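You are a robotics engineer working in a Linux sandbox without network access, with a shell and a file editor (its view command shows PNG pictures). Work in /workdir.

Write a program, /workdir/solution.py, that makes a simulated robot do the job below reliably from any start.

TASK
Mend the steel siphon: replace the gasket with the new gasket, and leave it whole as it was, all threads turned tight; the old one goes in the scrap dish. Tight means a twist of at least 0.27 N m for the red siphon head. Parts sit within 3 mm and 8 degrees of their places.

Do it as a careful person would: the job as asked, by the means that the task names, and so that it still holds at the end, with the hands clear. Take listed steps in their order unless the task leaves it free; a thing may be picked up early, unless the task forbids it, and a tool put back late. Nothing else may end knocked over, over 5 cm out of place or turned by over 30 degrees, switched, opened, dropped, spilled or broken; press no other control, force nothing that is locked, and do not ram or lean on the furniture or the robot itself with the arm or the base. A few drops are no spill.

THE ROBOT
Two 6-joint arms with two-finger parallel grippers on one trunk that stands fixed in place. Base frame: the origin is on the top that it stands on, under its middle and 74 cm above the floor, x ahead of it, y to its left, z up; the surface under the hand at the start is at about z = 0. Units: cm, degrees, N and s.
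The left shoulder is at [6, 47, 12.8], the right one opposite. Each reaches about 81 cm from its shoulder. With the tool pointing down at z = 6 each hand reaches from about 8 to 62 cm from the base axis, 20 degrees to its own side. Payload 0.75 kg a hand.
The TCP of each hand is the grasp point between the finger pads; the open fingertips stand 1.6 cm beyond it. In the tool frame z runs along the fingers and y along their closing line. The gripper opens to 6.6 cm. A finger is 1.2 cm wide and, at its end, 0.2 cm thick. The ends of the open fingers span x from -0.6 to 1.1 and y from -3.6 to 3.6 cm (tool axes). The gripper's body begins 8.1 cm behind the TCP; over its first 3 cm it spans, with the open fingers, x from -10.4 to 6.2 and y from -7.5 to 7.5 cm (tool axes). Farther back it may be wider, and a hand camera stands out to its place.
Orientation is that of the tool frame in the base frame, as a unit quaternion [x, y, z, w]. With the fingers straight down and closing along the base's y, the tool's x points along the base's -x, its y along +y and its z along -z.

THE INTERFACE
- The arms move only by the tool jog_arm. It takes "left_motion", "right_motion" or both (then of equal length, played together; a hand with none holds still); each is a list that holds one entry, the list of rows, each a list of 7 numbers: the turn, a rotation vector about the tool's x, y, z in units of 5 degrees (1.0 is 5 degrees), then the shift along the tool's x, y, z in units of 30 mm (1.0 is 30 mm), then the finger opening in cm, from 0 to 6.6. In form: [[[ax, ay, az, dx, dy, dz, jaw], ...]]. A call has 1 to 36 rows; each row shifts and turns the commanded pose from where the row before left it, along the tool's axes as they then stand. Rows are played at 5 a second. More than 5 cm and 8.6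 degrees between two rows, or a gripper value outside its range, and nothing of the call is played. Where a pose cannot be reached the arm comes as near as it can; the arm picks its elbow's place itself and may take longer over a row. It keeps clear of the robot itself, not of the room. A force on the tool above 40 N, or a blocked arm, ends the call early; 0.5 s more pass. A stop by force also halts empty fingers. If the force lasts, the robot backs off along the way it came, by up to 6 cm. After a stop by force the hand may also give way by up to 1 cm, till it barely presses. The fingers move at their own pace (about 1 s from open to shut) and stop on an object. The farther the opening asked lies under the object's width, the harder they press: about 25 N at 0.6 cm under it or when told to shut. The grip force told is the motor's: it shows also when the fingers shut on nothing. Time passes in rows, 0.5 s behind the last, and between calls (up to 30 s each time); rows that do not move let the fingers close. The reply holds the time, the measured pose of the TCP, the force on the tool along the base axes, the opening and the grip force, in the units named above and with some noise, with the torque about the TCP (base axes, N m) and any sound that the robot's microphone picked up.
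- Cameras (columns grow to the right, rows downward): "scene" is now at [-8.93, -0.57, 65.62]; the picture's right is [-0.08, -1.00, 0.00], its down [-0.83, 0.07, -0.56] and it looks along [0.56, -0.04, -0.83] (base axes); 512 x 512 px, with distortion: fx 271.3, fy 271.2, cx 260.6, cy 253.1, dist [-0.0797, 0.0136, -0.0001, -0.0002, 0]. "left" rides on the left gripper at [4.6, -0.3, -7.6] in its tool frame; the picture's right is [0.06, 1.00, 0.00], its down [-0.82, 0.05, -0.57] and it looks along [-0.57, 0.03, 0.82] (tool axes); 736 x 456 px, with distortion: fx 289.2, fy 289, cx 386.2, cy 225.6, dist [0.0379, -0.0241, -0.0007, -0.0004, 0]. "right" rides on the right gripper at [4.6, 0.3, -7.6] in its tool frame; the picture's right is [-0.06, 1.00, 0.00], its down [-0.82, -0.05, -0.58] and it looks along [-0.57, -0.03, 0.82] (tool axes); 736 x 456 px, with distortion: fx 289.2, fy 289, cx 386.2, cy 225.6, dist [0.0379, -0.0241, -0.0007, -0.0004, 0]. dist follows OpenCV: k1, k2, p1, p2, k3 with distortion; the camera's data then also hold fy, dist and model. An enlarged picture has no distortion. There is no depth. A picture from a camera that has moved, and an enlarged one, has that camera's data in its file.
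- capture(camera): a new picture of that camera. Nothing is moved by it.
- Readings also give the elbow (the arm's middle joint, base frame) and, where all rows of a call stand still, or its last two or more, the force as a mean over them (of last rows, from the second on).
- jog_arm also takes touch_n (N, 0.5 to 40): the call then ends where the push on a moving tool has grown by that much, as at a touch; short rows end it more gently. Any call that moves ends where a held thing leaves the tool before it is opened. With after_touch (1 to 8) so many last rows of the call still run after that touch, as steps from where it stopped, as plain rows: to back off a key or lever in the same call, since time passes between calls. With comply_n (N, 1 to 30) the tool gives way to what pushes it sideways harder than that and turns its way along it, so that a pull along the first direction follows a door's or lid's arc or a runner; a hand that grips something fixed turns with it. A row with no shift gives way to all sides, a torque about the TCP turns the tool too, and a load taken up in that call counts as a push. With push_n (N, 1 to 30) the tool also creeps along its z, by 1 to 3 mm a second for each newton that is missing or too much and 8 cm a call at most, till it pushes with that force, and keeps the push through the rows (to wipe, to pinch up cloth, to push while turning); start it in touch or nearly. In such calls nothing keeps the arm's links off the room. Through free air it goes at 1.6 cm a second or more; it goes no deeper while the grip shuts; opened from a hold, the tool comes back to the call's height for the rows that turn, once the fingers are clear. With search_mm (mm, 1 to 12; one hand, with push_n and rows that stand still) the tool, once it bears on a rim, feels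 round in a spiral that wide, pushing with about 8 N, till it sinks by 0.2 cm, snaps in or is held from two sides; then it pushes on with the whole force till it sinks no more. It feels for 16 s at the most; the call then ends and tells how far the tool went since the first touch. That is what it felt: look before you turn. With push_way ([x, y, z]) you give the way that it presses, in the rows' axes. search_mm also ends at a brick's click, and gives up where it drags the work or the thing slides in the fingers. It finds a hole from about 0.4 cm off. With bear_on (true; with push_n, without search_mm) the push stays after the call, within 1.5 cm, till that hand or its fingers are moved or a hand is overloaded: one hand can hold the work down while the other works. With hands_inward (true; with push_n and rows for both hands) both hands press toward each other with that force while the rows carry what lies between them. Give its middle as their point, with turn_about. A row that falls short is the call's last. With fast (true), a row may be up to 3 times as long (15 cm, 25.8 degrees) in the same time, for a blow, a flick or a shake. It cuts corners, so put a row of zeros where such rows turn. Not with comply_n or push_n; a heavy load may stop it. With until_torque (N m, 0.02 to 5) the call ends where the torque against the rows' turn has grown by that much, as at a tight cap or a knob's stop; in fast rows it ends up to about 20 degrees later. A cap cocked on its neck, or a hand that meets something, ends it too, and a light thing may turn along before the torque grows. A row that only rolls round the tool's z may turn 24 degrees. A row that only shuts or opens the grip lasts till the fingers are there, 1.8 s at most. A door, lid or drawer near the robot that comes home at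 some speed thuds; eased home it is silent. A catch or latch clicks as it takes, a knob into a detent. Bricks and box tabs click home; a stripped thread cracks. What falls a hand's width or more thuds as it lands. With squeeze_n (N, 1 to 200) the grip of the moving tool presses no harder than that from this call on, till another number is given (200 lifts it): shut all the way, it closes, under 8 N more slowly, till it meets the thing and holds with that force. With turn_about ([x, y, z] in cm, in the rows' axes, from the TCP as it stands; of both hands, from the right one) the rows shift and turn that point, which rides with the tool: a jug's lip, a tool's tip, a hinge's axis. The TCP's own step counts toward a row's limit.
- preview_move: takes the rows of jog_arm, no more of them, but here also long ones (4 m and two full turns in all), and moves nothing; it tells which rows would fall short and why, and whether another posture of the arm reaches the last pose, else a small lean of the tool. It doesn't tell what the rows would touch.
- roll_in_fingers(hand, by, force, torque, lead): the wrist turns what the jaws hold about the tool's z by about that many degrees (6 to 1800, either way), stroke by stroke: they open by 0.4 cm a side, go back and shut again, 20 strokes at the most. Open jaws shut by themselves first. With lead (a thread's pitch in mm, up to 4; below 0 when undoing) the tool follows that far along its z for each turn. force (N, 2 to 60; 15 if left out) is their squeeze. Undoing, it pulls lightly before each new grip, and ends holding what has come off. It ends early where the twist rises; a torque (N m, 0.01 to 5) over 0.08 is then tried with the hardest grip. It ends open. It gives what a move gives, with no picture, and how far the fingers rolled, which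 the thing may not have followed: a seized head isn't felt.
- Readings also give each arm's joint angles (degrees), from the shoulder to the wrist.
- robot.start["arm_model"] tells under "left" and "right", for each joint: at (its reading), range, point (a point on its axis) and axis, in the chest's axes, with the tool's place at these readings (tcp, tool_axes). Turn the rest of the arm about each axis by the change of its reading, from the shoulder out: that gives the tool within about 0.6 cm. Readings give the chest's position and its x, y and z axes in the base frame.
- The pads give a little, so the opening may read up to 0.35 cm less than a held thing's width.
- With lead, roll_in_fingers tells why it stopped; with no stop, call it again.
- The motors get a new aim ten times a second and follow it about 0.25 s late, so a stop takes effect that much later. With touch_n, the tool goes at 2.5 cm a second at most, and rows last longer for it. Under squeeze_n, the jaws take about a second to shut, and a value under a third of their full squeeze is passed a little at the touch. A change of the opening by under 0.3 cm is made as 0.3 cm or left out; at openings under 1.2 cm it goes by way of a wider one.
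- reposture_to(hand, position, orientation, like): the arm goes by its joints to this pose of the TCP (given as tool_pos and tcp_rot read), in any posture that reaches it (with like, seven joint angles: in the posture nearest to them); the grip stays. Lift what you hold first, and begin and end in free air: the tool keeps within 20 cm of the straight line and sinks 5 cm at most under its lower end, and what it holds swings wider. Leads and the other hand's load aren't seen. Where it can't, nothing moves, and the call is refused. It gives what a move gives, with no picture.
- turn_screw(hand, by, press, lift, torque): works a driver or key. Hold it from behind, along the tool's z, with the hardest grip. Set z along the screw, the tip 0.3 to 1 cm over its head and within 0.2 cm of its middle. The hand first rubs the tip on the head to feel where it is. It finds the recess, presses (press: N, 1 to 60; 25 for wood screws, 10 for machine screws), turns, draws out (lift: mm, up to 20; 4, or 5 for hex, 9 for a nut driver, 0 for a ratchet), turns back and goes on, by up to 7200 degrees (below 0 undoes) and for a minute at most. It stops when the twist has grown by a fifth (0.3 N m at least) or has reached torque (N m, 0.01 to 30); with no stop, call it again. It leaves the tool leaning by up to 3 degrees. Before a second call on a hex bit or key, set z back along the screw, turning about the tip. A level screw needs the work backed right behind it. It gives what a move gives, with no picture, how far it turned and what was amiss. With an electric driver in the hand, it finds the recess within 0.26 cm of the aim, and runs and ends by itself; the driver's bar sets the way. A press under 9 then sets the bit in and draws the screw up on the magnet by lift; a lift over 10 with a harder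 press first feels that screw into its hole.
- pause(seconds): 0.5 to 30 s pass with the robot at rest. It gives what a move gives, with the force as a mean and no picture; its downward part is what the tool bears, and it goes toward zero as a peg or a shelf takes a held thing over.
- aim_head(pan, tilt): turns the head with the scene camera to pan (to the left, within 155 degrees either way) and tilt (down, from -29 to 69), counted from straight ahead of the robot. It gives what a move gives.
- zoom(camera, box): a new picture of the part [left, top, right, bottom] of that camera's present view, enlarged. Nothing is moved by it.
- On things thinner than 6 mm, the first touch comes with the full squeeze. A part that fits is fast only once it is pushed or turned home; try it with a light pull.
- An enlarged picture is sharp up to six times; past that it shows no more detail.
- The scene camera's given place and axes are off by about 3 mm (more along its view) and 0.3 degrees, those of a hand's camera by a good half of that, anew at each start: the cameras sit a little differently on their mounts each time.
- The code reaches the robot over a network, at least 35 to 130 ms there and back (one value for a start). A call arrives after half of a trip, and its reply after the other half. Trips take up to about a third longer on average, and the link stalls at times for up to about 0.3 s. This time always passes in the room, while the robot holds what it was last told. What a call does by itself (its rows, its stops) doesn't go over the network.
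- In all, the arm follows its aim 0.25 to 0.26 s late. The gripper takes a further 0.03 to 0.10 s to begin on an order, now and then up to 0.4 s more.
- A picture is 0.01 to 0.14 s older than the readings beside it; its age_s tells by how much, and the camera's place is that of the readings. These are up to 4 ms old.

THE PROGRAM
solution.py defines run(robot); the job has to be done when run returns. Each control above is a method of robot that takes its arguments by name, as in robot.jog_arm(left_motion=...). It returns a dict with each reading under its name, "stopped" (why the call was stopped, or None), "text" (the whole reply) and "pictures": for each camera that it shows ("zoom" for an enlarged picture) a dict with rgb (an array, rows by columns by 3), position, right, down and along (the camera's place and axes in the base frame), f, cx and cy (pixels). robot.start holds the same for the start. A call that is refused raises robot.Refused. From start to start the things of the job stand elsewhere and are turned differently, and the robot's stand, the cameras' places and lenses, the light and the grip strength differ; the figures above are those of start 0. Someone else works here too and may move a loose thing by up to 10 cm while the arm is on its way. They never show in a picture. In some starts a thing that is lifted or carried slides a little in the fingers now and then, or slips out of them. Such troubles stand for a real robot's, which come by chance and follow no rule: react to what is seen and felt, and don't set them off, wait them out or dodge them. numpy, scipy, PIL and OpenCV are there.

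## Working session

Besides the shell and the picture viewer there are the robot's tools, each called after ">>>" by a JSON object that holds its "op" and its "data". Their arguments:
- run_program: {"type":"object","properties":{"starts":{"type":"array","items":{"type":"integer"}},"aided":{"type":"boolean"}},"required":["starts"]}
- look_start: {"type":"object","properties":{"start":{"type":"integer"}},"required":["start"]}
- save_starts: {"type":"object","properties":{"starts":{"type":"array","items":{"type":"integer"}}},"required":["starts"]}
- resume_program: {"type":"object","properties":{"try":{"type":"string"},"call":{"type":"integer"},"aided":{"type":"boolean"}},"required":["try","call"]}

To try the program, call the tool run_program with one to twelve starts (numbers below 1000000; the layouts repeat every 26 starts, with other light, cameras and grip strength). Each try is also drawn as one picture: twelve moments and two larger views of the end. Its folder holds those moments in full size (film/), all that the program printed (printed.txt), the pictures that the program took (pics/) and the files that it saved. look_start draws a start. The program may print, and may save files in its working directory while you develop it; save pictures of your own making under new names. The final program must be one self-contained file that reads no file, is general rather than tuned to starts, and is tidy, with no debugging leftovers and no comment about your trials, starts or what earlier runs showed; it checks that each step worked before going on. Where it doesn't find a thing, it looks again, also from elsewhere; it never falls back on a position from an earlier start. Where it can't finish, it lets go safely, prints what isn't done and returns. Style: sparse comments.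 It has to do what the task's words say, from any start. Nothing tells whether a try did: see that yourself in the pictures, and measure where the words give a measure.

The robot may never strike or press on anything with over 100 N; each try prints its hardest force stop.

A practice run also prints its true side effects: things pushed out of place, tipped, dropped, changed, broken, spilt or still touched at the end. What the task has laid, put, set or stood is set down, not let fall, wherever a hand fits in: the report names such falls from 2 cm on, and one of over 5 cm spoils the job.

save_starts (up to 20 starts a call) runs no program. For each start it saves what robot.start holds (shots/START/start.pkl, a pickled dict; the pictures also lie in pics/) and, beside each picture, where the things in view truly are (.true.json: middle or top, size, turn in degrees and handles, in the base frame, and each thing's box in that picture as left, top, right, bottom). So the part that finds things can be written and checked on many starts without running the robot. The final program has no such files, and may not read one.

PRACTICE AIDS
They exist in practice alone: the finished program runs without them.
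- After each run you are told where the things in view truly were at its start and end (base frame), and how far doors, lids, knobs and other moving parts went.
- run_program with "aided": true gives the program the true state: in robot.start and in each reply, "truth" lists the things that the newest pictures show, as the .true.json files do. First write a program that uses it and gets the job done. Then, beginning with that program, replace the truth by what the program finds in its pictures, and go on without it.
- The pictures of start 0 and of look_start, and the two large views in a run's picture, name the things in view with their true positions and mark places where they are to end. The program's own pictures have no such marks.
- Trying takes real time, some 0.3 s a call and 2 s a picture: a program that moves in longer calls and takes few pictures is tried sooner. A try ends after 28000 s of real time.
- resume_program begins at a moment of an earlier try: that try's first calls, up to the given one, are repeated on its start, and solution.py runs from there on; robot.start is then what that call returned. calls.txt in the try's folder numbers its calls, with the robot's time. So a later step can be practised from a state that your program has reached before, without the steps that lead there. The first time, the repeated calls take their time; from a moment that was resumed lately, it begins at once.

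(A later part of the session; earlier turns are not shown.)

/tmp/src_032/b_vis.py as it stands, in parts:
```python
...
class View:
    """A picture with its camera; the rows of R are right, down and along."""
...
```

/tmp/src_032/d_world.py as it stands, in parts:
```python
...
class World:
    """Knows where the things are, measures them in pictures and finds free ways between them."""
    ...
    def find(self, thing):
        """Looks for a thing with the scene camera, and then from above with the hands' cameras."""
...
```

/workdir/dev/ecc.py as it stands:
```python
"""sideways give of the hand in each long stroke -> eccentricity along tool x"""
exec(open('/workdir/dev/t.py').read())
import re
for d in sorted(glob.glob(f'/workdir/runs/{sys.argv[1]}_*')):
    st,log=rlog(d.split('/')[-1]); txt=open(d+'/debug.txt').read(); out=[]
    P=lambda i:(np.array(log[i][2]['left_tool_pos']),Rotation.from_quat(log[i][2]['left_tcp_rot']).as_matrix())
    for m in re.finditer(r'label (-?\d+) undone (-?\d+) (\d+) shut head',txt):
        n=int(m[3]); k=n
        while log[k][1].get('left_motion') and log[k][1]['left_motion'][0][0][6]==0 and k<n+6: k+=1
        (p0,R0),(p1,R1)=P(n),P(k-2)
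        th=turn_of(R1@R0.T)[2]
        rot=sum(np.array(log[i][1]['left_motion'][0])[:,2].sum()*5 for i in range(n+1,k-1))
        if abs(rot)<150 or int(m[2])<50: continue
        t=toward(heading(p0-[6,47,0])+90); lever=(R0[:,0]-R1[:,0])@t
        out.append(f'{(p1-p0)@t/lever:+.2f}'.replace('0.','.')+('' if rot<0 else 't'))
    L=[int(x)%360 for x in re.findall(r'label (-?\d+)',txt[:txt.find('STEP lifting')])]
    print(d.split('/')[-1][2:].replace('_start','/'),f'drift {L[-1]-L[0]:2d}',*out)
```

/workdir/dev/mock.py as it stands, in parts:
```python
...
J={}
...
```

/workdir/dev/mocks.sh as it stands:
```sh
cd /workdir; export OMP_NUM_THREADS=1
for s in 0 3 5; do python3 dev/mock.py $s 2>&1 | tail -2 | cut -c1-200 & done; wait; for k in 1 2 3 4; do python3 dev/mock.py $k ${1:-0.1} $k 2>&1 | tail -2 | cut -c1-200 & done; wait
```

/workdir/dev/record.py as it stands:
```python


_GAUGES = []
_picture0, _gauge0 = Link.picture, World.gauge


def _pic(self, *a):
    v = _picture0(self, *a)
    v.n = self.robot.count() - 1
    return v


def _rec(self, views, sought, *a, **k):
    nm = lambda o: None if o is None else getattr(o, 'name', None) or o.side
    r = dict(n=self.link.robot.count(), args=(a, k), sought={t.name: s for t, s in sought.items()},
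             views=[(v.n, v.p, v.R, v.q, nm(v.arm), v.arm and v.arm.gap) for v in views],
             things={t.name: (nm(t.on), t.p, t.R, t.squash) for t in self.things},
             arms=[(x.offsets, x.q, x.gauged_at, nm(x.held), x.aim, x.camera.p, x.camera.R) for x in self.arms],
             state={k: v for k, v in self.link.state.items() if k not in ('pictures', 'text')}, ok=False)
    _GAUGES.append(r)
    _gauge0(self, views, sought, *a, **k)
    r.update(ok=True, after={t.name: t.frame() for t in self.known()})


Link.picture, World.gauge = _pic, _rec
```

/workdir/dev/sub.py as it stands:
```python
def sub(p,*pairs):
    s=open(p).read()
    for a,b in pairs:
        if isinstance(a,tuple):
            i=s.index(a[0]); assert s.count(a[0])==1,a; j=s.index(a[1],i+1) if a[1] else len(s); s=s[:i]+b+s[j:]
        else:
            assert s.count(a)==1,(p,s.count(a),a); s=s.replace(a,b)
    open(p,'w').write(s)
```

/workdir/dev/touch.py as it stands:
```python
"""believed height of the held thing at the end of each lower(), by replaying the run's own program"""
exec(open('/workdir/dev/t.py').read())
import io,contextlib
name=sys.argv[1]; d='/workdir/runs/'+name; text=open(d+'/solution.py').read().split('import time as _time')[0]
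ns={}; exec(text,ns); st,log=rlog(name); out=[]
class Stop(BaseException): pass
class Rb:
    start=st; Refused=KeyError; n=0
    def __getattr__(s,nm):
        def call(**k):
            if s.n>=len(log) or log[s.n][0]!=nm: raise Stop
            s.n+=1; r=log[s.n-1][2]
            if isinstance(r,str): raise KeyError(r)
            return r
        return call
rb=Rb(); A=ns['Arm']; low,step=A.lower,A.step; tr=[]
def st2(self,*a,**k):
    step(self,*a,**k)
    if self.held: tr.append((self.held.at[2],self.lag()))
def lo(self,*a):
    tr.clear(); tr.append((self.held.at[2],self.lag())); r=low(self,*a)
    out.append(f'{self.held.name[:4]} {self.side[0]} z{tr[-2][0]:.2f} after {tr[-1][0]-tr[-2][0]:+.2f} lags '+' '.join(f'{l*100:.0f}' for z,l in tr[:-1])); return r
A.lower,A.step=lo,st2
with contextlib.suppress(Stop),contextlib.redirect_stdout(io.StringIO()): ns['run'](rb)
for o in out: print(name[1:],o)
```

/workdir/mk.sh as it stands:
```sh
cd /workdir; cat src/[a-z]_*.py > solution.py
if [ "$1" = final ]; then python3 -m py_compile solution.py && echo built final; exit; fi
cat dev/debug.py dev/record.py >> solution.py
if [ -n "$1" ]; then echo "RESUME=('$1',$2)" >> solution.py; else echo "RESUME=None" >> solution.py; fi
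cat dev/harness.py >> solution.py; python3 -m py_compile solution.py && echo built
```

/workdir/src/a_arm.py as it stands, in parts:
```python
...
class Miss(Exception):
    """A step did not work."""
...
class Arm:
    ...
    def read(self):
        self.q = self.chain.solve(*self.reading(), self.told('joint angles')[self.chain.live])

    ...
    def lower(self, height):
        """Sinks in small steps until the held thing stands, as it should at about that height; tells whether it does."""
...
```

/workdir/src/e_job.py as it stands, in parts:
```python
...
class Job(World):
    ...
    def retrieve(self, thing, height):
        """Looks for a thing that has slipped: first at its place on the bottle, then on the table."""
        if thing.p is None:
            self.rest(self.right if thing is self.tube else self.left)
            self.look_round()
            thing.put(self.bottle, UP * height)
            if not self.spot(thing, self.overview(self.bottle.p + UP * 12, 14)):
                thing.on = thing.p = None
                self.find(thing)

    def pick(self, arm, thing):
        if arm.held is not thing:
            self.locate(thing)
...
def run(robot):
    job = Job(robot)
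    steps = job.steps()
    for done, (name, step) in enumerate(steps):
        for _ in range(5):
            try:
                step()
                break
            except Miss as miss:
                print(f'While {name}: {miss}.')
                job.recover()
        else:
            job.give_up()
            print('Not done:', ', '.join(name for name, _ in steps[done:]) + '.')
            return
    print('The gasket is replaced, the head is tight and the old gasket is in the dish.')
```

```bash
cd /workdir; cat dev/mock.py | cut -c1-220; export OMP_NUM_THREADS=1; python3 dev/mock.py 0 2>&1 | grep While | head -3; python3 dev/mock.py 1 0.1 1 2>&1 | grep While | head -12
```

```text
"""Kinematic mock with an ideal 'vision', to exercise the Python paths: python3 dev/mock.py start [fail probability] [seed]"""
import sys,pickle,os,random,json
import numpy as np
start=int(sys.argv[1]); PF=float(sys.argv[2]) if len(sys.argv)>2 else 0; random.seed(int(sys.argv[3]) if len(sys.argv)>3 else 0)
text=open('/workdir/solution.py').read()
cut=text.index('import time as _time') if 'import time as _time' in text else len(text)
ns={}; exec(compile(text[:cut],'solution.py','exec'),ns); globals().update({k:v for k,v in ns.items() if k[0]!='_'})
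os.makedirs('/tmp/mock',exist_ok=True); os.chdir('/tmp/mock')
S=pickle.load(open(f'/workdir/shots/{start}/start.pkl','rb'))
J={}
_init=Job.__init__
def init(self,r): _init(self,r); J['j']=self
Job.__init__=init
Arm.lead=lambda s,q: np.zeros(6)
Arm.calibrate_camera=lambda s: None
real_match=World.match; phase={'real':True}
def match(self,views,things,sought,spreads,reach,*a):
    if phase['real']: return real_match(self,views,things,sought,spreads,reach,*a)
    return {o:np.zeros(6) for o in spreads},(0.2 if random.random()<PF else 0.9)
World.match=match
_map=World.map_table
def mp(self,v): _map(self,v); phase['real']=False
World.map_table=mp
def label(self): return 180.0
World.label_heading=label
World.align_scene=lambda s: None
World.bottle_lifted=lambda s: random.random()<PF
_spot=World.spot
def spot(self,thing,view):
    if phase['real']: return _spot(self,thing,view)
    if thing.p is None: thing.put(None,[14+random.random()*3,-3 if thing is self.old else 20,0])
    return random.random()>(0.5 if thing.on else PF)
World.spot=spot
class Rb:
    class Refused(Exception): pass
    start=S; clock=0; n=0
    def __init__(s):
        s.ch={a:Chain(S['arm_model'][a],np.array(S['chest position'],float)) for a in ('left','right')}
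        s.cmd={a:(np.array(S[a+'_tool_pos'],float),Rotation.from_quat(S[a+'_tcp_rot']).as_matrix()) for a in s.ch}
        s.q={a:s.ch[a].solve(*s.cmd[a],np.array(S[a+'_joint angles'])[s.ch[a].live]) for a in s.ch}
        s.gap={a:6.6 for a in s.ch}; s.cam={a:View(S['pictures'][a]).seen_from(*s.cmd[a]) for a in s.ch}
    def reply(s,stopped=None):
        r={'stopped':stopped,'text':'','clock':s.clock}; j=J['j']
        for a,c in s.ch.items():
            p,R=c.pose(s.q[a]); q=np.zeros(7); q[c.live]=s.q[a]
            tw=0.15+max(0,(30-j.undone)*0.014) if j.mark is not None else 0
            r.update({a+'_tool_pos':p,a+'_tcp_rot':Rotation.from_matrix(R).as_quat(),a+'_joint angles':q,a+'_finger_gap':s.gap[a],a+'_moment':[0,0,tw],a+'_gripper_force':0,a+'_ft_force':[0,0,0]})
        return r
    def jog_arm(s,left_motion=None,right_motion=None,**k):
        a='left' if left_motion else 'right'; rows=(left_motion or right_motion)[0]; j=J['j']; arm=j.left if a=='left' else j.right
        assert 1<=len(rows)<=36; s.clock+=0.2*len(rows)+0.6; s.n+=1
        for r in rows:
            lim=3 if k.get('fast') else 1
            assert norm(r[:3])*5<=8.6*lim and norm(r[3:6])*3<=5*lim and 0<=r[6]<=6.6,r
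            p,R=s.cmd[a]; p,R=s.cmd[a]=p+R@np.array(r[3:6])*3,R@turn(np.array(r[:3])*5)
            if arm.held and arm.load.any() and arm.held is j.old: p=p+UP
            if arm.held:
                floor=arm.held.rest_z if hasattr(arm.held,'rest_z') else 0
                if arm.held is j.tube: floor=FLANGE
                p=p+UP*max(0,floor-(p+R@arm.held.p)[2])
            s.q[a]=s.ch[a].solve(p,R,s.q[a])
            if norm(s.ch[a].pose(s.q[a])[0]-p)>0.5: print('UNREACHED',a,p)
            if r[6]>0: s.gap[a]=r[6]
            elif s.gap[a]>0.5 and not arm.held and s.prev.get(a,1)>0:
                t=min(j.known(),key=lambda t: norm(t.at+UP*(4 if t is j.head else 1)-p)+99*(t.width==0)); s.gap[a]=t.width if random.random()>PF else 0
            s.prev[a]=r[6]
        if arm.held and random.random()<PF/10: s.gap[a]=0; return s.reply('left the tool')
        if random.random()<PF/30: s.cmd[a]=s.ch[a].pose(s.q[a]); return s.reply('force')
        return s.reply()
    prev={}
    def reposture_to(s,hand,position,orientation,like):
        s.cmd[hand]=np.array(position),Rotation.from_quat(orientation).as_matrix(); s.q[hand]=s.ch[hand].solve(*s.cmd[hand],np.array(like)[s.ch[hand].live]); s.clock+=2
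        return s.reply()
    def aim_head(s,**k): return s.reply()
    def pause(s,**k): return s.reply()
    def capture(s,camera,box=None):
        d=dict(S['pictures'][camera])
        if camera!='scene':
            v=s.cam[camera].carried(*s.ch[camera].pose(s.q[camera])); d.update(position=v.p,right=v.R[0],down=v.R[1],along=v.R[2])
        if box is not None: assert 0<=box[0]<box[2]<=d['rgb'].shape[1] and 0<=box[1]<box[3]<=d['rgb'].shape[0],box
        return {'pictures':{camera:d,'zoom':d}}
    zoom=capture
if cut<len(text): exec(compile('\n'*text[:cut].count('\n')+text[cut:],'solution.py','exec'),ns)
r=Rb(); ns['run'](r); print('clock',round(r.clock),'jogs',r.n)
While putting the old gasket in the dish: the old gasket is not in the dish.
While putting the old gasket in the dish: the old gasket is not in the dish.
While putting the old gasket in the dish: the old gasket is not in the dish.
While taking the head off: the left arm stopped: force.
While taking the head off: the fingers shut to 0.0 cm, not on the head.
While taking the head off: the fingers shut to 0.0 cm, not on the head.
While taking the head off: the head is still on its thread.
While taking the head off: the fingers shut to 0.0 cm, not on the head.
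```

```bash
cd /workdir; python3 - <<'E'
exec(open('dev/sub.py').read())
sub('dev/mock.py',("_spot=World.spot\n","_blobs=View.blobs\nView.blobs=lambda s,*a: _blobs(s,*a) if phase['real'] else [J['j'].dish.p+9*(random.random()<PF)]\n_spot=World.spot\n"))
sub('src/e_job.py',("        for _ in range(5):\n            try:","        for _ in range(6):\n            try:"))
E
./mk.sh; bash dev/mocks.sh
```

```text
built
The gasket is replaced, the head is tight and the old gasket is in the dish.
clock 630 jogs 352
The gasket is replaced, the head is tight and the old gasket is in the dish.
clock 632 jogs 351
The gasket is replaced, the head is tight and the old gasket is in the dish.
clock 632 jogs 351
                         ^^^^^^^^^^^
AttributeError: 'NoneType' object has no attribute 'R'
The gasket is replaced, the head is tight and the old gasket is in the dish.
clock 740 jogs 407
The gasket is replaced, the head is tight and the old gasket is in the dish.
clock 748 jogs 419
Not done: finding the parts, taking the head off, lifting the dip tube out, taking the old gasket out, fitting the new gasket, putting the dip tube back, putting the head on, tightening the head, putt
clock 266 jogs 180
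```

```bash
cd /workdir; export OMP_NUM_THREADS=1; python3 dev/mock.py 1 0.1 1 2>&1 | tail -22 | cut -c1-160
```

```text
While putting the dip tube back: the dip tube and the new gasket did not show as expected.
While putting the dip tube back: the dip tube slipped out of the right hand.
Traceback (most recent call last):
  File "/workdir/dev/mock.py", line 86, in <module>
    r=Rb(); ns['run'](r); print('clock',round(r.clock),'jogs',r.n)
            ~~~~~~~~~^^^
  File "solution.py", line 1850, in run
    _run(d)
    ~~~~^^^
  File "solution.py", line 1657, in run
    step()
    ~~~~^^
  File "solution.py", line 1756, in g
    f()
    ~^^
  File "solution.py", line 1493, in return_tube
    q = arm.chain.posture(*arm.carrying(top + UP * 2.5, yaw), LEVEL_WRIST)
                           ~~~~~~~~~~~~^^^^^^^^^^^^^^^^^^^^^
  File "solution.py", line 218, in carrying
    R = turn(UP * yaw) @ self.held.R.T
                         ^^^^^^^^^^^
AttributeError: 'NoneType' object has no attribute 'R'
```

```bash
cd /workdir; export OMP_NUM_THREADS=1; python3 - <<'E'
exec(open('dev/sub.py').read())
sub('src/e_job.py',("""                thing.on = thing.p = None
                self.find(thing)
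""","""                thing.on = thing.p = None
                if thing is self.tube:
                    raise Miss('the dip tube is neither in the hand nor in the bottle')
                self.find(thing)
"""))
E
./mk.sh final; cat > dev/fuzz.sh <<'E'
cd /workdir; export OMP_NUM_THREADS=1
for seed in $(seq $1 $2); do s=$(echo "0 1 2 3 5 6 7 8" | cut -d' ' -f$((seed%8+1))); python3 dev/mock.py $s ${3:-0.12} $seed > /tmp/fz_$seed.txt 2>&1; echo "$seed $(grep -c While /tmp/fz_$seed.txt) $(grep -c UNREACHED /tmp/fz_$seed.txt) $(tail -2 /tmp/fz_$seed.txt | tr '\n' ' ' | cut -c1-110)"; done
E
timeout 560 bash dev/fuzz.sh 1 30
```

```text
built final
1 11 0 The gasket is replaced, the head is tight and the old gasket is in the dish. clock 957 jogs 534 
2 4 0 The gasket is replaced, the head is tight and the old gasket is in the dish. clock 691 jogs 385 
3 9 0 The gasket is replaced, the head is tight and the old gasket is in the dish. clock 888 jogs 479 
4 11 0 Not done: putting the old gasket in the dish. clock 893 jogs 469 
5 10 0 The gasket is replaced, the head is tight and the old gasket is in the dish. clock 858 jogs 463 
6 11 0 The gasket is replaced, the head is tight and the old gasket is in the dish. clock 900 jogs 476 
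7 8 0 The gasket is replaced, the head is tight and the old gasket is in the dish. clock 829 jogs 451 
8 6 0 Not done: taking the head off, lifting the dip tube out, taking the old gasket out, fitting the new gasket, pu
9 12 0 The gasket is replaced, the head is tight and the old gasket is in the dish. clock 955 jogs 512 
10 14 0 Not done: putting the old gasket in the dish. clock 988 jogs 521 
11 3 0 The gasket is replaced, the head is tight and the old gasket is in the dish. clock 696 jogs 390 
12 6 0 Not done: taking the head off, lifting the dip tube out, taking the old gasket out, fitting the new gasket, pu
13 6 0 Not done: taking the head off, lifting the dip tube out, taking the old gasket out, fitting the new gasket, pu
14 8 0 The gasket is replaced, the head is tight and the old gasket is in the dish. clock 819 jogs 438 
15 2 0 The gasket is replaced, the head is tight and the old gasket is in the dish. clock 677 jogs 370 
16 13 0 The gasket is replaced, the head is tight and the old gasket is in the dish. clock 1040 jogs 570 
17 6 0 The gasket is replaced, the head is tight and the old gasket is in the dish. clock 861 jogs 460 
18 2 0 The gasket is replaced, the head is tight and the old gasket is in the dish. clock 670 jogs 373 
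19 8 0 The gasket is replaced, the head is tight and the old gasket is in the dish. clock 834 jogs 455 
20 14 0 The gasket is replaced, the head is tight and the old gasket is in the dish. clock 951 jogs 498 
21 6 0 The gasket is replaced, the head is tight and the old gasket is in the dish. clock 797 jogs 436 
22 17 0 Not done: putting the old gasket in the dish. clock 1087 jogs 544 
23 11 0 The gasket is replaced, the head is tight and the old gasket is in the dish. clock 929 jogs 504 
24 11 0 The gasket is replaced, the head is tight and the old gasket is in the dish. clock 890 jogs 480 
25 5 0 The gasket is replaced, the head is tight and the old gasket is in the dish. clock 779 jogs 426 
26 6 0 Not done: taking the head off, lifting the dip tube out, taking the old gasket out, fitting the new gasket, pu
27 10 0 The gasket is replaced, the head is tight and the old gasket is in the dish. clock 856 jogs 462 
28 5 0 The gasket is replaced, the head is tight and the old gasket is in the dish. clock 728 jogs 397 
29 6 0 The gasket is replaced, the head is tight and the old gasket is in the dish. clock 755 jogs 408 
30 10 0 The gasket is replaced, the head is tight and the old gasket is in the dish. clock 785 jogs 413 
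```

```bash
cd /workdir; ./mk.sh
```

```text
built
```

>>> {"op": "run_program", "data": {"starts": [32,39,43,44,45,46,47,48,49,50,51,52]}}

```text
start 32: the program ran to its end; ended at 987 s after 725 calls; force stops 0; side effects: none; picture: runs/034_start32/film.png
truly, at the start (base frame, cm): new gasket middle [10.8, 1.3, 0.8], turned 77.0 degrees; red siphon head middle [20.6, -0.5, 21.1], turned -90.0 degrees; scrap dish top [0.1, -16.2, 0.4], turned -92.0 degrees; leaflet middle [45.3, 31.0, 13.3], turned -100.0 degrees; steel siphon bottle middle [20.6, 0.0, 9.3], turned -90.0 degrees; tube stand middle [25.6, 20.0, 3.8], turned -90.0 degrees
truly, at the end (base frame, cm): red siphon head middle [20.7, 0.0, 21.1], turned -87.0 degrees; gasket middle [-0.1, -16.4, 1.2], turned -26.0 degrees; scrap dish top [0.1, -16.2, 0.4], turned -92.0 degrees; leaflet middle [45.3, 31.0, 13.3], turned -100.0 degrees; tube stand middle [25.6, 20.0, 3.8], turned -90.0 degrees
While tightening the head: the head is short of its tight place.
The gasket is replaced, the head is tight and the old gasket is in the dish.

start 39: the program ran to its end; ended at 932 s after 685 calls; force stops 0; side effects: none; picture: runs/034_start39/film.png
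truly, at the start (base frame, cm): new gasket middle [20.0, 22.1, 0.8], turned 65.0 degrees; red siphon head middle [30.6, 9.5, 21.1], turned -90.0 degrees; scrap dish top [18.8, -10.5, 0.4], turned -99.0 degrees; tube stand middle [35.6, 30.0, 3.8], turned -90.0 degrees; steel siphon bottle middle [30.6, 10.0, 9.3], turned -90.0 degrees; leaflet middle [57.7, 38.5, 13.3], turned -83.0 degrees
truly, at the end (base frame, cm): red siphon head middle [30.3, 10.2, 21.1], turned -90.0 degrees; gasket middle [18.7, -10.2, 1.2], turned -158.0 degrees; scrap dish top [18.8, -10.5, 0.4], turned -99.0 degrees; tube stand middle [35.6, 30.0, 3.8], turned -90.0 degrees; leaflet middle [57.7, 38.5, 13.3], turned -83.0 degrees
While putting the head on: the head did not go over the dip tube.
The gasket is replaced, the head is tight and the old gasket is in the dish.

start 43: the program ran to its end; ended at 905 s after 650 calls; force stops 0; side effects: none; picture: runs/034_start43/film.png
truly, at the start (base frame, cm): new gasket middle [16.7, 20.1, 0.8], turned 47.0 degrees; red siphon head middle [20.6, 9.5, 21.1], turned -90.0 degrees; scrap dish top [21.8, -13.0, 0.4], turned -67.0 degrees; leaflet middle [44.0, 34.6, 13.3], turned -94.0 degrees; tube stand middle [25.6, 30.0, 3.8], turned -90.0 degrees; steel siphon bottle middle [20.6, 10.0, 9.3], turned -90.0 degrees
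truly, at the end (base frame, cm): red siphon head middle [19.7, 9.9, 21.1], turned -99.0 degrees; gasket middle [21.9, -13.0, 1.2], turned -169.0 degrees; scrap dish top [21.9, -12.9, 0.4], turned -67.0 degrees; leaflet middle [44.0, 34.6, 13.3], turned -94.0 degrees; tube stand middle [25.6, 30.0, 3.8], turned -90.0 degrees
While taking the old gasket out: the fingers shut to 3.7 cm, not on the old gasket.
The gasket is replaced, the head is tight and the old gasket is in the dish.

start 44: the program ran to its end; ended at 1062 s after 749 calls; force stops 0; side effects: none; picture: runs/034_start44/film.png
truly, at the start (base frame, cm): new gasket middle [7.5, 27.5, 0.8], turned 150.0 degrees; red siphon head middle [20.6, -0.5, 21.1], turned -90.0 degrees; scrap dish top [23.1, -21.0, 0.4], turned -54.0 degrees; leaflet middle [41.8, 30.2, 13.3], turned -89.0 degrees; tube stand middle [25.6, 20.0, 3.8], turned -90.0 degrees; scrap dish middle [23.1, -21.0, 1.3], turned -54.0 degrees
truly, at the end (base frame, cm): red siphon head middle [20.5, -0.4, 21.1], turned -91.0 degrees; gasket middle [23.6, -21.2, 1.2], turned 166.0 degrees; scrap dish top [23.2, -20.9, 0.4], turned -53.0 degrees; leaflet middle [41.8, 30.2, 13.3], turned -89.0 degrees; tube stand middle [25.6, 20.0, 3.8], turned -90.0 degrees; scrap dish middle [23.2, -20.9, 1.3], turned -53.0 degrees
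While taking the old gasket out: the fingers shut to 3.6 cm, not on the old gasket.
While fitting the new gasket: the new gasket did not show as expected.
While tightening the head: the head is short of its tight place.
The gasket is replaced, the head is tight and the old gasket is in the dish.

start 45: the program ran to its end; ended at 895 s after 647 calls; force stops 0; side effects: none; picture: runs/034_start45/film.png
truly, at the start (base frame, cm): new gasket middle [21.7, 18.1, 0.8], turned -74.0 degrees; red siphon head middle [30.6, 4.5, 21.1], turned -90.0 degrees; scrap dish top [15.9, -10.8, 0.4], turned -81.0 degrees; steel siphon bottle middle [30.6, 5.0, 9.3], turned -90.0 degrees; tube stand middle [35.6, 25.0, 3.8], turned -90.0 degrees
truly, at the end (base frame, cm): red siphon head middle [30.5, 4.5, 21.1], turned -87.0 degrees; gasket middle [16.0, -11.1, 1.2], turned -8.0 degrees; scrap dish top [15.9, -10.8, 0.4], turned -81.0 degrees; leaflet middle [59.2, 43.4, 13.3], turned -92.0 degrees; tube stand middle [35.6, 25.0, 3.8], turned -90.0 degrees
The gasket is replaced, the head is tight and the old gasket is in the dish.

start 46: the program ran to its end; ended at 956 s after 713 calls; force stops 0; side effects: none; picture: runs/034_start46/film.png
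truly, at the start (base frame, cm): new gasket middle [6.9, 22.4, 0.8], turned 87.0 degrees; red siphon head middle [20.6, 9.5, 21.1], turned -90.0 degrees; scrap dish top [21.2, -6.5, 0.4], turned -103.0 degrees; leaflet middle [45.3, 37.8, 13.3], turned -101.0 degrees; tube stand middle [25.6, 30.0, 3.8], turned -90.0 degrees; steel siphon bottle middle [20.6, 10.0, 9.3], turned -90.0 degrees
truly, at the end (base frame, cm): red siphon head middle [20.6, 9.7, 21.1], turned -88.0 degrees; gasket middle [21.2, -6.1, 1.2], turned -136.0 degrees; scrap dish top [21.2, -6.4, 0.4], turned -103.0 degrees; leaflet middle [45.3, 37.8, 13.3], turned -101.0 degrees; tube stand middle [25.6, 30.0, 3.8], turned -90.0 degrees
While fitting the new gasket: the new gasket did not show as expected.
While tightening the head: the head is short of its tight place.
The gasket is replaced, the head is tight and the old gasket is in the dish.

start 47: the program ran to its end; ended at 923 s after 667 calls; force stops 0; side effects: none; picture: runs/034_start47/film.png
truly, at the start (base frame, cm): new gasket middle [20.4, 39.0, 0.8], turned -141.0 degrees; red siphon head middle [25.6, 4.5, 21.1], turned -90.0 degrees; scrap dish top [31.8, -18.0, 0.4], turned -72.0 degrees; tube stand middle [30.6, 25.0, 3.8], turned -90.0 degrees; steel siphon bottle middle [25.6, 5.0, 9.3], turned -90.0 degrees; leaflet middle [54.6, 40.4, 13.3], turned -92.0 degrees; scrap dish middle [31.8, -18.0, 1.3], turned -72.0 degrees
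truly, at the end (base frame, cm): red siphon head middle [25.6, 5.1, 21.1], turned -83.0 degrees; gasket middle [31.7, -18.1, 1.2], turned 136.0 degrees; scrap dish top [31.8, -18.0, 0.4], turned -72.0 degrees; leaflet middle [54.6, 40.4, 13.3], turned -92.0 degrees; tube stand middle [30.6, 25.0, 3.8], turned -90.0 degrees; scrap dish middle [31.8, -18.0, 1.3], turned -72.0 degrees
While tightening the head: reposture_to was refused: it found no way there; nothing moved.
The gasket is replaced, the head is tight and the old gasket is in the dish.

start 48: the program ran to its end; ended at 891 s after 637 calls; force stops 0; side effects: none; picture: runs/034_start48/film.png
truly, at the start (base frame, cm): new gasket middle [25.1, 16.3, 0.8], turned 109.0 degrees; red siphon head middle [25.6, 4.5, 21.1], turned -90.0 degrees; scrap dish top [23.4, -13.5, 0.4], turned -52.0 degrees; steel siphon bottle middle [25.6, 5.0, 9.3], turned -90.0 degrees; tube stand middle [30.6, 25.0, 3.8], turned -90.0 degrees; leaflet middle [50.5, 45.3, 13.3], turned -95.0 degrees
truly, at the end (base frame, cm): red siphon head middle [25.4, 4.4, 21.1], turned -91.0 degrees; gasket middle [23.4, -13.4, 1.2], turned 151.0 degrees; scrap dish top [23.4, -13.5, 0.4], turned -52.0 degrees; leaflet middle [50.5, 45.3, 13.3], turned -95.0 degrees; tube stand middle [30.6, 25.0, 3.8], turned -90.0 degrees
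The gasket is replaced, the head is tight and the old gasket is in the dish.

start 49: the program ran to its end; ended at 903 s after 638 calls; force stops 0; side effects: none; picture: runs/034_start49/film.png
truly, at the start (base frame, cm): new gasket middle [-0.1, 28.3, 0.8], turned 123.0 degrees; red siphon head middle [20.6, 9.5, 21.1], turned -90.0 degrees; scrap dish top [22.0, -7.9, 0.4], turned -107.0 degrees; leaflet middle [45.9, 39.2, 13.3], turned -82.0 degrees; tube stand middle [25.6, 30.0, 3.8], turned -90.0 degrees; steel siphon bottle middle [20.6, 10.0, 9.3], turned -90.0 degrees
truly, at the end (base frame, cm): red siphon head middle [20.5, 9.5, 21.1], turned -79.0 degrees; gasket middle [21.9, -7.8, 1.2], turned -150.0 degrees; scrap dish top [22.0, -7.9, 0.4], turned -107.0 degrees; leaflet middle [45.9, 39.2, 13.3], turned -82.0 degrees; tube stand middle [25.6, 30.0, 3.8], turned -90.0 degrees
The gasket is replaced, the head is tight and the old gasket is in the dish.

start 50: the program ran to its end; ended at 865 s after 640 calls; force stops 0; side effects: none; picture: runs/034_start50/film.png
truly, at the start (base frame, cm): new gasket middle [14.5, 28.5, 0.8], turned 126.0 degrees; red siphon head middle [20.6, 9.5, 21.1], turned -90.0 degrees; scrap dish top [25.5, -19.9, 0.4], turned -86.0 degrees; leaflet middle [45.0, 38.0, 13.3], turned -99.0 degrees; tube stand middle [25.6, 30.0, 3.8], turned -90.0 degrees; steel siphon bottle middle [20.6, 10.0, 9.3], turned -90.0 degrees; scrap dish middle [25.5, -19.9, 1.3], turned -86.0 degrees
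truly, at the end (base frame, cm): red siphon head middle [20.5, 9.5, 21.1], turned -93.0 degrees; gasket middle [25.3, -20.1, 1.2], turned 61.0 degrees; scrap dish top [25.5, -19.9, 0.4], turned -86.0 degrees; leaflet middle [45.0, 38.0, 13.3], turned -99.0 degrees; tube stand middle [25.6, 30.0, 3.8], turned -90.0 degrees; scrap dish middle [25.5, -19.9, 1.3], turned -86.0 degrees
The gasket is replaced, the head is tight and the old gasket is in the dish.

start 51: the program ran to its end; ended at 920 s after 649 calls; force stops 0; side effects: none; picture: runs/034_start51/film.png
truly, at the start (base frame, cm): new gasket middle [7.8, 17.0, 0.8], turned -41.0 degrees; red siphon head middle [20.6, 9.5, 21.1], turned -90.0 degrees; scrap dish top [12.0, -19.0, 0.4], turned -104.0 degrees; leaflet middle [46.5, 34.9, 13.3], turned -98.0 degrees; tube stand middle [25.6, 30.0, 3.8], turned -90.0 degrees; steel siphon bottle middle [20.6, 10.0, 9.3], turned -90.0 degrees
truly, at the end (base frame, cm): red siphon head middle [20.6, 9.5, 21.1], turned -91.0 degrees; gasket middle [11.7, -19.1, 1.2], turned -164.0 degrees; scrap dish top [12.0, -19.0, 0.4], turned -104.0 degrees; leaflet middle [46.5, 34.9, 13.3], turned -98.0 degrees; tube stand middle [25.6, 30.0, 3.8], turned -90.0 degrees
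The gasket is replaced, the head is tight and the old gasket is in the dish.

start 52: the program ran to its end; ended at 956 s after 682 calls; force stops 0; side effects: none; picture: runs/034_start52/film.png
truly, at the start (base frame, cm): new gasket middle [18.1, 18.8, 0.8], turned 129.0 degrees; red siphon head middle [25.6, 4.5, 21.1], turned -90.0 degrees; scrap dish top [19.2, -22.6, 0.4], turned -63.0 degrees; steel siphon bottle middle [25.6, 5.0, 9.3], turned -90.0 degrees; tube stand middle [30.6, 25.0, 3.8], turned -90.0 degrees; leaflet middle [52.9, 38.8, 13.3], turned -93.0 degrees; scrap dish middle [19.2, -22.6, 1.3], turned -63.0 degrees
truly, at the end (base frame, cm): red siphon head middle [25.7, 4.6, 21.1], turned -90.0 degrees; gasket middle [19.5, -22.8, 1.2], turned 164.0 degrees; scrap dish top [19.2, -22.6, 0.4], turned -63.0 degrees; leaflet middle [52.9, 38.8, 13.3], turned -93.0 degrees; tube stand middle [30.6, 25.0, 3.8], turned -90.0 degrees; scrap dish middle [19.2, -22.6, 1.3], turned -63.0 degrees
While taking the head off: the bottle did not show as expected.
While taking the head off: the bottle did not show as expected.
The gasket is replaced, the head is tight and the old gasket is in the dish.
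```

```bash
cd /workdir; export OMP_NUM_THREADS=1; python3 dev/ecc.py 034; cat dev/tight.py; python3 dev/tight.py 034 | cut -c1-330
```

```text
4/32 drift  5 +.08 +.02 +.02 +.04 -.02 +.04t -.07t +.09t +.03t +.10t
4/39 drift  8 +.31 +.12 -.11 -.04 +.06 +.00t +.05t +.12t +.22t +.03t
4/43 drift  0 +.16 +.13 -.04 -.10 +.05 +.19t +.14t +.28t +.20t +.20t
4/44 drift  1 +.32 +.05 +.07 -.03 +.02 +.17t +.02t +.13t +.11t +.07t
4/45 drift  1 +.39 +.09 -.01 +.07 -.17 +.03t -.02t -.03t -.10t +.11t
4/46 drift  0 -.22 +.02 +.15 -.10 +.02 -.01t -.09t -.00t +.01t +.14t
4/47 drift  6 +.17 +.01 -.02 -.06 -.07 +.26t +.10t +.09t +.19t +.15t
4/48 drift  1 +.13 +.11 -.06 +.18 -.09 +.04t +.06t -.05t -.03t -.01t
4/49 drift  1 +.18 +.13 -.02 -.04 +.11 +.13t +.16t +.14t +.08t +.04t
4/50 drift -1 +.30 +.08 +.05 -.04 +.04 -.05t +.08t +.09t +.12t +.12t
4/51 drift -1 -.02 -.14 +.05 +.05 +.03 -.04t -.07t +.13t -.04t +.02t
4/52 drift  2 -.28 -.01 +.02 +.03 +.03 -.02t -.09t +.17t +.05t +.04t
import re,sys,glob
for d in sorted(glob.glob(f'/workdir/runs/{sys.argv[1]}_*'),key=lambda d:int(d.split('start')[1])):
    t=open(d+'/debug.txt').read()
    if 'STEP tightening' not in t: continue
    i=t.index('STEP tightening'); pre=t[:i]
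    j=t.find('STEP putting the old'); seg=t[i:j if j>0 else None]
    print('==',d.split('start')[1],'labels',' '.join(re.findall(r'label (-?\d+)',pre)),'| j6',re.findall(r'plan left \[[^\]]*\] \[[^\]]* +(\S+)\] tilt (\d+)',pre)[-1])
    out=[]
    for m in re.finditer(r'undone (-?\d+)|(-?\d+):(-?\d\.\d\d)|label (-?\d+)|(While[^\n]*)',seg):
        if m[2] and int(m[2])>130 and float(m[3])<0.25: continue
        out.append(f'U{m[1]}' if m[1] else f'{m[2]}:{m[3][1:] if m[3][0]=="0" else m[3]}' if m[2] else f'L{int(m[4])%360}' if m[4] else '!'+m[5][35:50])
    print('  ',' '.join(out)[:700])
== 32 labels 180 180 180 182 182 183 184 185 185 | j6 ('-2.', '0')
   L185 U993 L185 U813 L184 U634 L185 U453 L184 U273 93:.11 L185 U93 35:.17 29:.14 23:.23 17:.38 13:.46 9:.48 5:.55 1:.44 -3:.56 L184 U7 ! is short of it L184 U7 1:.63 -3:.63 -7:.51 -11:.65 L184 U0
== 39 labels -180 -181 -180 -175 -174 -173 -173 -172 -177 -176 | j6 ('-4.', '0')
   L183 U1015 L183 U831 L182 U652 L182 U472 L180 U294 114:.10 L179 U114 49:.18 35:.13 29:.14 23:.29 19:.32 15:.43 11:.49 7:.55 3:.59 -1:.60 L178 U2
== 43 labels -180 -181 -180 -180 -181 -180 -180 -180 -177 | j6 ('-7.', '0')
   L184 U996 L181 U821 L180 U643 L179 U462 L177 U285 104:.16 L176 U105 40:.16 34:.13 28:.20 22:.23 16:.39 12:.43 8:.51 4:.60 -0:.60 -4:.67 L176 U-3
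== 44 labels 180 180 181 181 181 182 181 181 182 | j6 ('-3.', '0')
   L181 U996 L181 U816 L181 U637 L181 U456 L180 U278 98:.13 L180 U97 35:.15 29:.17 23:.28 19:.32 15:.44 11:.48 7:.57 3:.52 L179 U8 ! is short of it L179 U7 1:.62 -3:.60 -7:.55 -11:.49 L179 U0
== 45 labels -179 -179 -178 -179 -178 -179 -177 -178 -177 | j6 ('-0.', '0')
   L184 U1003 L182 U826 L182 U647 L182 U467 L181 U287 107:.10 L182 U106 41:.11 35:.16 29:.11 23:.22 17:.33 13:.36 9:.42 5:.49 1:.27 -3:.49 -7:.58 -11:.61 L181 U2
== 46 labels -180 -180 -179 -179 -179 -179 -179 -180 -179 | j6 ('-6.', '0')
   L181 U1002 L181 U820 L181 U640 L179 U462 L180 U281 101:.13 L179 U101 36:.14 30:.18 24:.29 20:.36 16:.44 12:.50 8:.50 4:.41 0:.58 -4:.60 L179 U7 ! is short of it L178 U8 2:.36 -2:.55 -6:.59 -10:.57 -14:.70 L179 U1
== 47 labels -180 -179 -178 -177 -175 -176 -174 -174 -169 | j6 ('4.', '0')
   !e_to was refuse L190 U992 L190 U815 L190 U636 L189 U456 L187 U279 98:.19 L187 U98 35:.18 29:.14 23:.20 17:.33 13:.39 9:.46 5:.51 1:.64 -3:.54 L186 U2
== 48 labels -180 -179 -180 -179 -179 -178 -179 -179 -178 | j6 ('5.', '0')
   L181 U999 L181 U826 L180 U647 L180 U468 L180 U287 107:.17 L180 U107 42:.12 35:.13 29:.12 23:.22 17:.34 13:.40 9:.50 5:.55 1:.68 L178 U4
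== 49 labels -180 -178 -179 -178 -179 -179 -179 -179 -173 | j6 ('-6.', '0')
   L187 U992 L188 U812 L187 U633 L188 U452 L187 U274 94:.16 L188 U93 35:.12 29:.11 23:.19 17:.28 13:.36 9:.45 5:.45 1:.31 -3:.47 -7:.56 L186 U5
== 50 labels -180 -182 -181 -180 -179 -180 -180 -181 -178 | j6 ('-6.', '0')
   L180 U1001 L178 U823 L179 U643 L178 U464 L178 U284 103:.14 L178 U103 38:.16 32:.15 26:.21 20:.33 16:.42 12:.37 8:.45 4:.37 0:.52 -4:.59 -8:.60 -12:.63 L178 U0
== 51 labels -181 -181 -180 -180 -180 -180 -180 -182 -182 | j6 ('-28.', '10')
   L180 U1030 L180 U822 L180 U641 L180 U461 L179 U281 101:.17 L180 U101 36:.16 30:.15 24:.17 18:.34 14:.41 10:.44 6:.58 2:.64 -2:.62 -6:.62 L180 U-1
== 52 labels -181 -179 -179 -179 -179 -179 -180 -179 -178 | j6 ('4.', '0')
   L183 U1000 L184 U821 L183 U643 L183 U462 L183 U283 102:.15 L182 U103 38:.12 32:.15 26:.14 20:.21 14:.34 10:.44 6:.48 2:.59 -2:.61 L181 U-0
```

```bash
cd /workdir; for s in 39 43 44 47 52; do echo == $s; grep -B5 -A4 -E 'While.*(over the dip|shut to|refused|bottle did)' runs/034_start$s/debug.txt | cut -c1-210; done
```

```text
== 39
398 gauge 0.96 bottle[.06 -.09 0 0 0 0] head[.03 -.03 0 0 0 .15] left[.01 -.03 0 -.06 0 .04]
404 shut head 5.12 33.1 err [.02 -.02 -.05] [-.06 -.03 -.03]
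415 gauge 0.8 bottle[-.03 .41 0 0 0 0] left[-.72 .20 .26 -.11 .31 1.34] right[-.08 -.11 .33 .61 -.02 -.10] head[-.02 -.01 -.03 .34 .06 -.19] dip[-.01 .08 -.06 0 0 0]
423 gauge 0.81 bottle[.07 -.03 0 0 0 0] left[-.04 .02 .03 -.09 -.19 .54] right[-.01 .01 .08 .19 .11 -.08] head[-.01 0 0 .01 -.03 -.04] dip[.01 .02 -.01 0 0 0]
431 gauge 0.8 bottle[.04 -.06 0 0 0 0] left[.04 -.03 -.03 .10 -.09 -1.06] right[0 .02 .05 .05 .05 -.17] head[.02 .01 0 -.12 .16 .20] dip[.01 0 0 0 0 0]
While putting the head on: the head did not go over the dip tube.
448 STEP putting the head on 608 03:25:41
label -176 465 gauge 0.84 bottle[-.03 -.02 0 0 0 0] left[-.14 .01 .11 .20 -.13 .12] right[.39 -.44 .81 1.01 .95 -.27] head[.21 .01 -.07 -.22 7.98 .23] dip[0 .01 -.02 0 0 0]
473 gauge 0.84 bottle[.03 -.01 0 0 0 0] left[-.01 0 .07 .02 -.05 -.12] right[-.01 -.01 .03 .04 .01 -.07] head[.03 .01 -.01 -.12 .17 .13] dip[0 0 0 0 0 0]
481 gauge 0.79 bottle[0 -.05 0 0 0 0] left[.07 -.04 -.02 .13 -.11 -1.20] right[0 -.03 -.01 -.11 -.02 -.02] head[0 0 0 -.03 .09 .04] dip[0 -.01 .04 0 0 0]
== 43
218 gauge 0.68 bottle[.01 -.32 0 0 0 0] right[-.76 -.08 .62 1.27 -2.09 -1.60] dip[.10 -.03 .06 0 .33 .05] old[-.04 -.02 -.08 0 0 0]
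219 STEP taking the old gasket out 316 03:14:22
220 plan left [20.56  9.9  20.22] [69.  8. 85. -0. 87. -6.] tilt 0 0.1s
228 gauge 0.7 bottle[.11 -.15 0 0 0 0] left[-.03 -.09 .26 -.27 .03 .12] old[.01 -.01 .07 0 0 0]
232 gauge 0.67 bottle[-.03 -.06 0 0 0 0] left[-.01 .01 .03 .04 -.26 -.02] old[0 0 .09 0 0 0]
While taking the old gasket out: the fingers shut to 3.7 cm, not on the old gasket.
243 STEP taking the old gasket out 345 03:15:34
244 plan left [20.65  9.69 20.38] [69.  8. 84. -0. 87. -6.] tilt 0 0.1s
251 gauge 0.71 bottle[.11 0 0 0 0 0] left[.21 -.31 .25 -.55 -.22 -.56] old[.01 0 .02 0 0 0]
254 gauge 0.62 bottle[-.02 -.01 0 0 0 0] left[-.01 .02 .02 -.02 -.21 -.02] old[0 0 .03 0 0 0]
== 44
227 gauge 0.8 bottle[-.02 -.15 0 0 0 0] right[-.02 .10 .06 .03 -.75 -.22] dip[.01 .01 -.13 0 .56 .18] old[-.01 -.01 .01 0 0 0]
228 STEP taking the old gasket out 334 03:14:48
229 plan left [20.71 -0.53 20.31] [73. 30. 52. -0. 99. -2.] tilt 0 0.1s
238 gauge 0.53 bottle[.13 .08 0 0 0 0] left[0 0 .05 .25 -.53 .83] old[0 0 .09 0 0 0]
243 gauge 0.74 bottle[.02 -.07 0 0 0 0] left[-.01 -.01 0 .11 -.09 .01] old[0 0 .08 0 0 0]
While taking the old gasket out: the fingers shut to 3.6 cm, not on the old gasket.
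258 STEP taking the old gasket out 373 03:16:27
259 plan left [20.88 -0.51 20.48] [73. 30. 51. -0. 99. -2.] tilt 0 0.1s
266 gauge 0.65 bottle[-.02 0 0 0 0 0] left[-.12 -.02 .02 .19 -.03 .17] old[0 0 .02 0 0 0]
272 gauge 0.76 bottle[0 .03 0 0 0 0] left[0 -.02 -.01 .08 -.02 0] old[0 0 .02 0 0 0]
== 47
421 shut head 5.12 28.2 err [.04 -.07 .07] [.03 -.02 .06]
432 gauge 0.8 bottle[-.04 .39 0 0 0 0] left[-.09 .25 .32 -.25 -.12 3.57] right[-.03 -.03 .17 .12 -.37 .12] head[-.07 .01 -.10 -.03 -.32 -.20] dip[-.03 .07 -.03 0 0 0]
440 gauge 0.84 bottle[.02 .03 0 0 0 0] left[0 -.01 0 -.05 -.02 .56] right[-.02 .01 .02 .09 .01 0] head[.01 0 0 -.02 .05 .08] dip[0 .01 -.01 0 0 0]
448 gauge* 0.78 bottle[-.01 -.01 0 0 0 0] left[.05 .01 -.04 -.01 -.05 -.20] right[0 .01 0 -.02 -.02 -.08] head[.01 .01 0 -.08 .09 .06] dip[0 0 .02 0 0 0]
460 STEP tightening the head 630 03:27:14
While tightening the head: reposture_to was refused: it found no way there; nothing moved.
475 STEP tightening the head 653 03:27:33
484 gauge 0.99 bottle[-.18 -.08 0 0 0 0] left[.39 -.09 -.33 .12 .24 -3.09] head[0 0 .05 0 0 -3.58]
489 gauge 0.99 bottle[0 .03 0 0 0 0] left[0 0 0 -.01 .06 -.02] head[0 0 .03 0 0 -.04]
label -170 undone 992 497 shut head 5.0 28.8 err [.15 -.03 .04] [.10 .05 .07]
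== 52
52 turn 192 undone 304 M -0.2 err [-.46 -.25 .07] 5.0
61 gauge 0.97 bottle[.04 .03 0 0 0 0] left[.01 .03 .03 -.08 .08 .01] head[0 0 .06 0 0 -.82]
label -179 undone 304 69 shut head 4.98 32.3 err [0 -.05 .01] [-.03 .05 0]
71 turn 181 undone 484 M -0.14 err [-.09 .05 .14] 5.0
81 gauge 0.99 bottle[0 -.01 0 0 0 0] left[0 .01 0 .04 .03 -.01] head[0 0 .04 0 0 -.40]
While taking the head off: the bottle did not show as expected.
89 STEP taking the head off 129 03:08:53
96 gauge 0.99 bottle[0 .02 0 0 0 0] left[-.04 -.02 -.02 .03 .04 .01] head[0 0 .04 0 0 .08]
104 gauge 0.98 bottle[-.01 .03 0 0 0 0] left[0 -.01 -.01 -.01 .01 .02] head[0 0 .02 0 0 -.04]
label -179 undone 484 112 shut head 4.96 33.1 err [-.01 .01 .01] [-.02 .03 .09]
114 turn 180 undone 664 M -0.15 err [-.05 .06 .24] 4.96
125 gauge 0.99 bottle[.05 .02 0 0 0 0] left[.02 .03 .02 -.08 .03 -.02] head[0 0 .07 0 0 -.52]
label -179 undone 663 133 shut head 4.92 32.8 err [-.03 -.09 .03] [-.11 .05 .11]
135 turn 181 undone 844 M -0.14 err [-.09 .06 .24] 4.92
146 gauge 0.96 bottle[-.02 0 0 0 0 0] left[0 0 -.01 0 -.02 .01] head[0 0 .04 0 0 -.33]
While taking the head off: the bottle did not show as expected.
154 STEP taking the head off 223 03:11:14
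162 gauge 0.97 bottle[.01 -.02 0 0 0 0] left[-.02 -.02 .02 .03 -.02 -.03] head[0 0 .04 0 0 .03]
166 gauge 0.99 bottle[-.01 0 0 0 0 0] left[0 -.01 -.01 -.01 0 0] head[0 0 .02 0 0 -.02]
label -179 undone 844 174 shut head 5.0 33.4 err [-.01 -.03 -.05] [-.07 .04 -.03]
```

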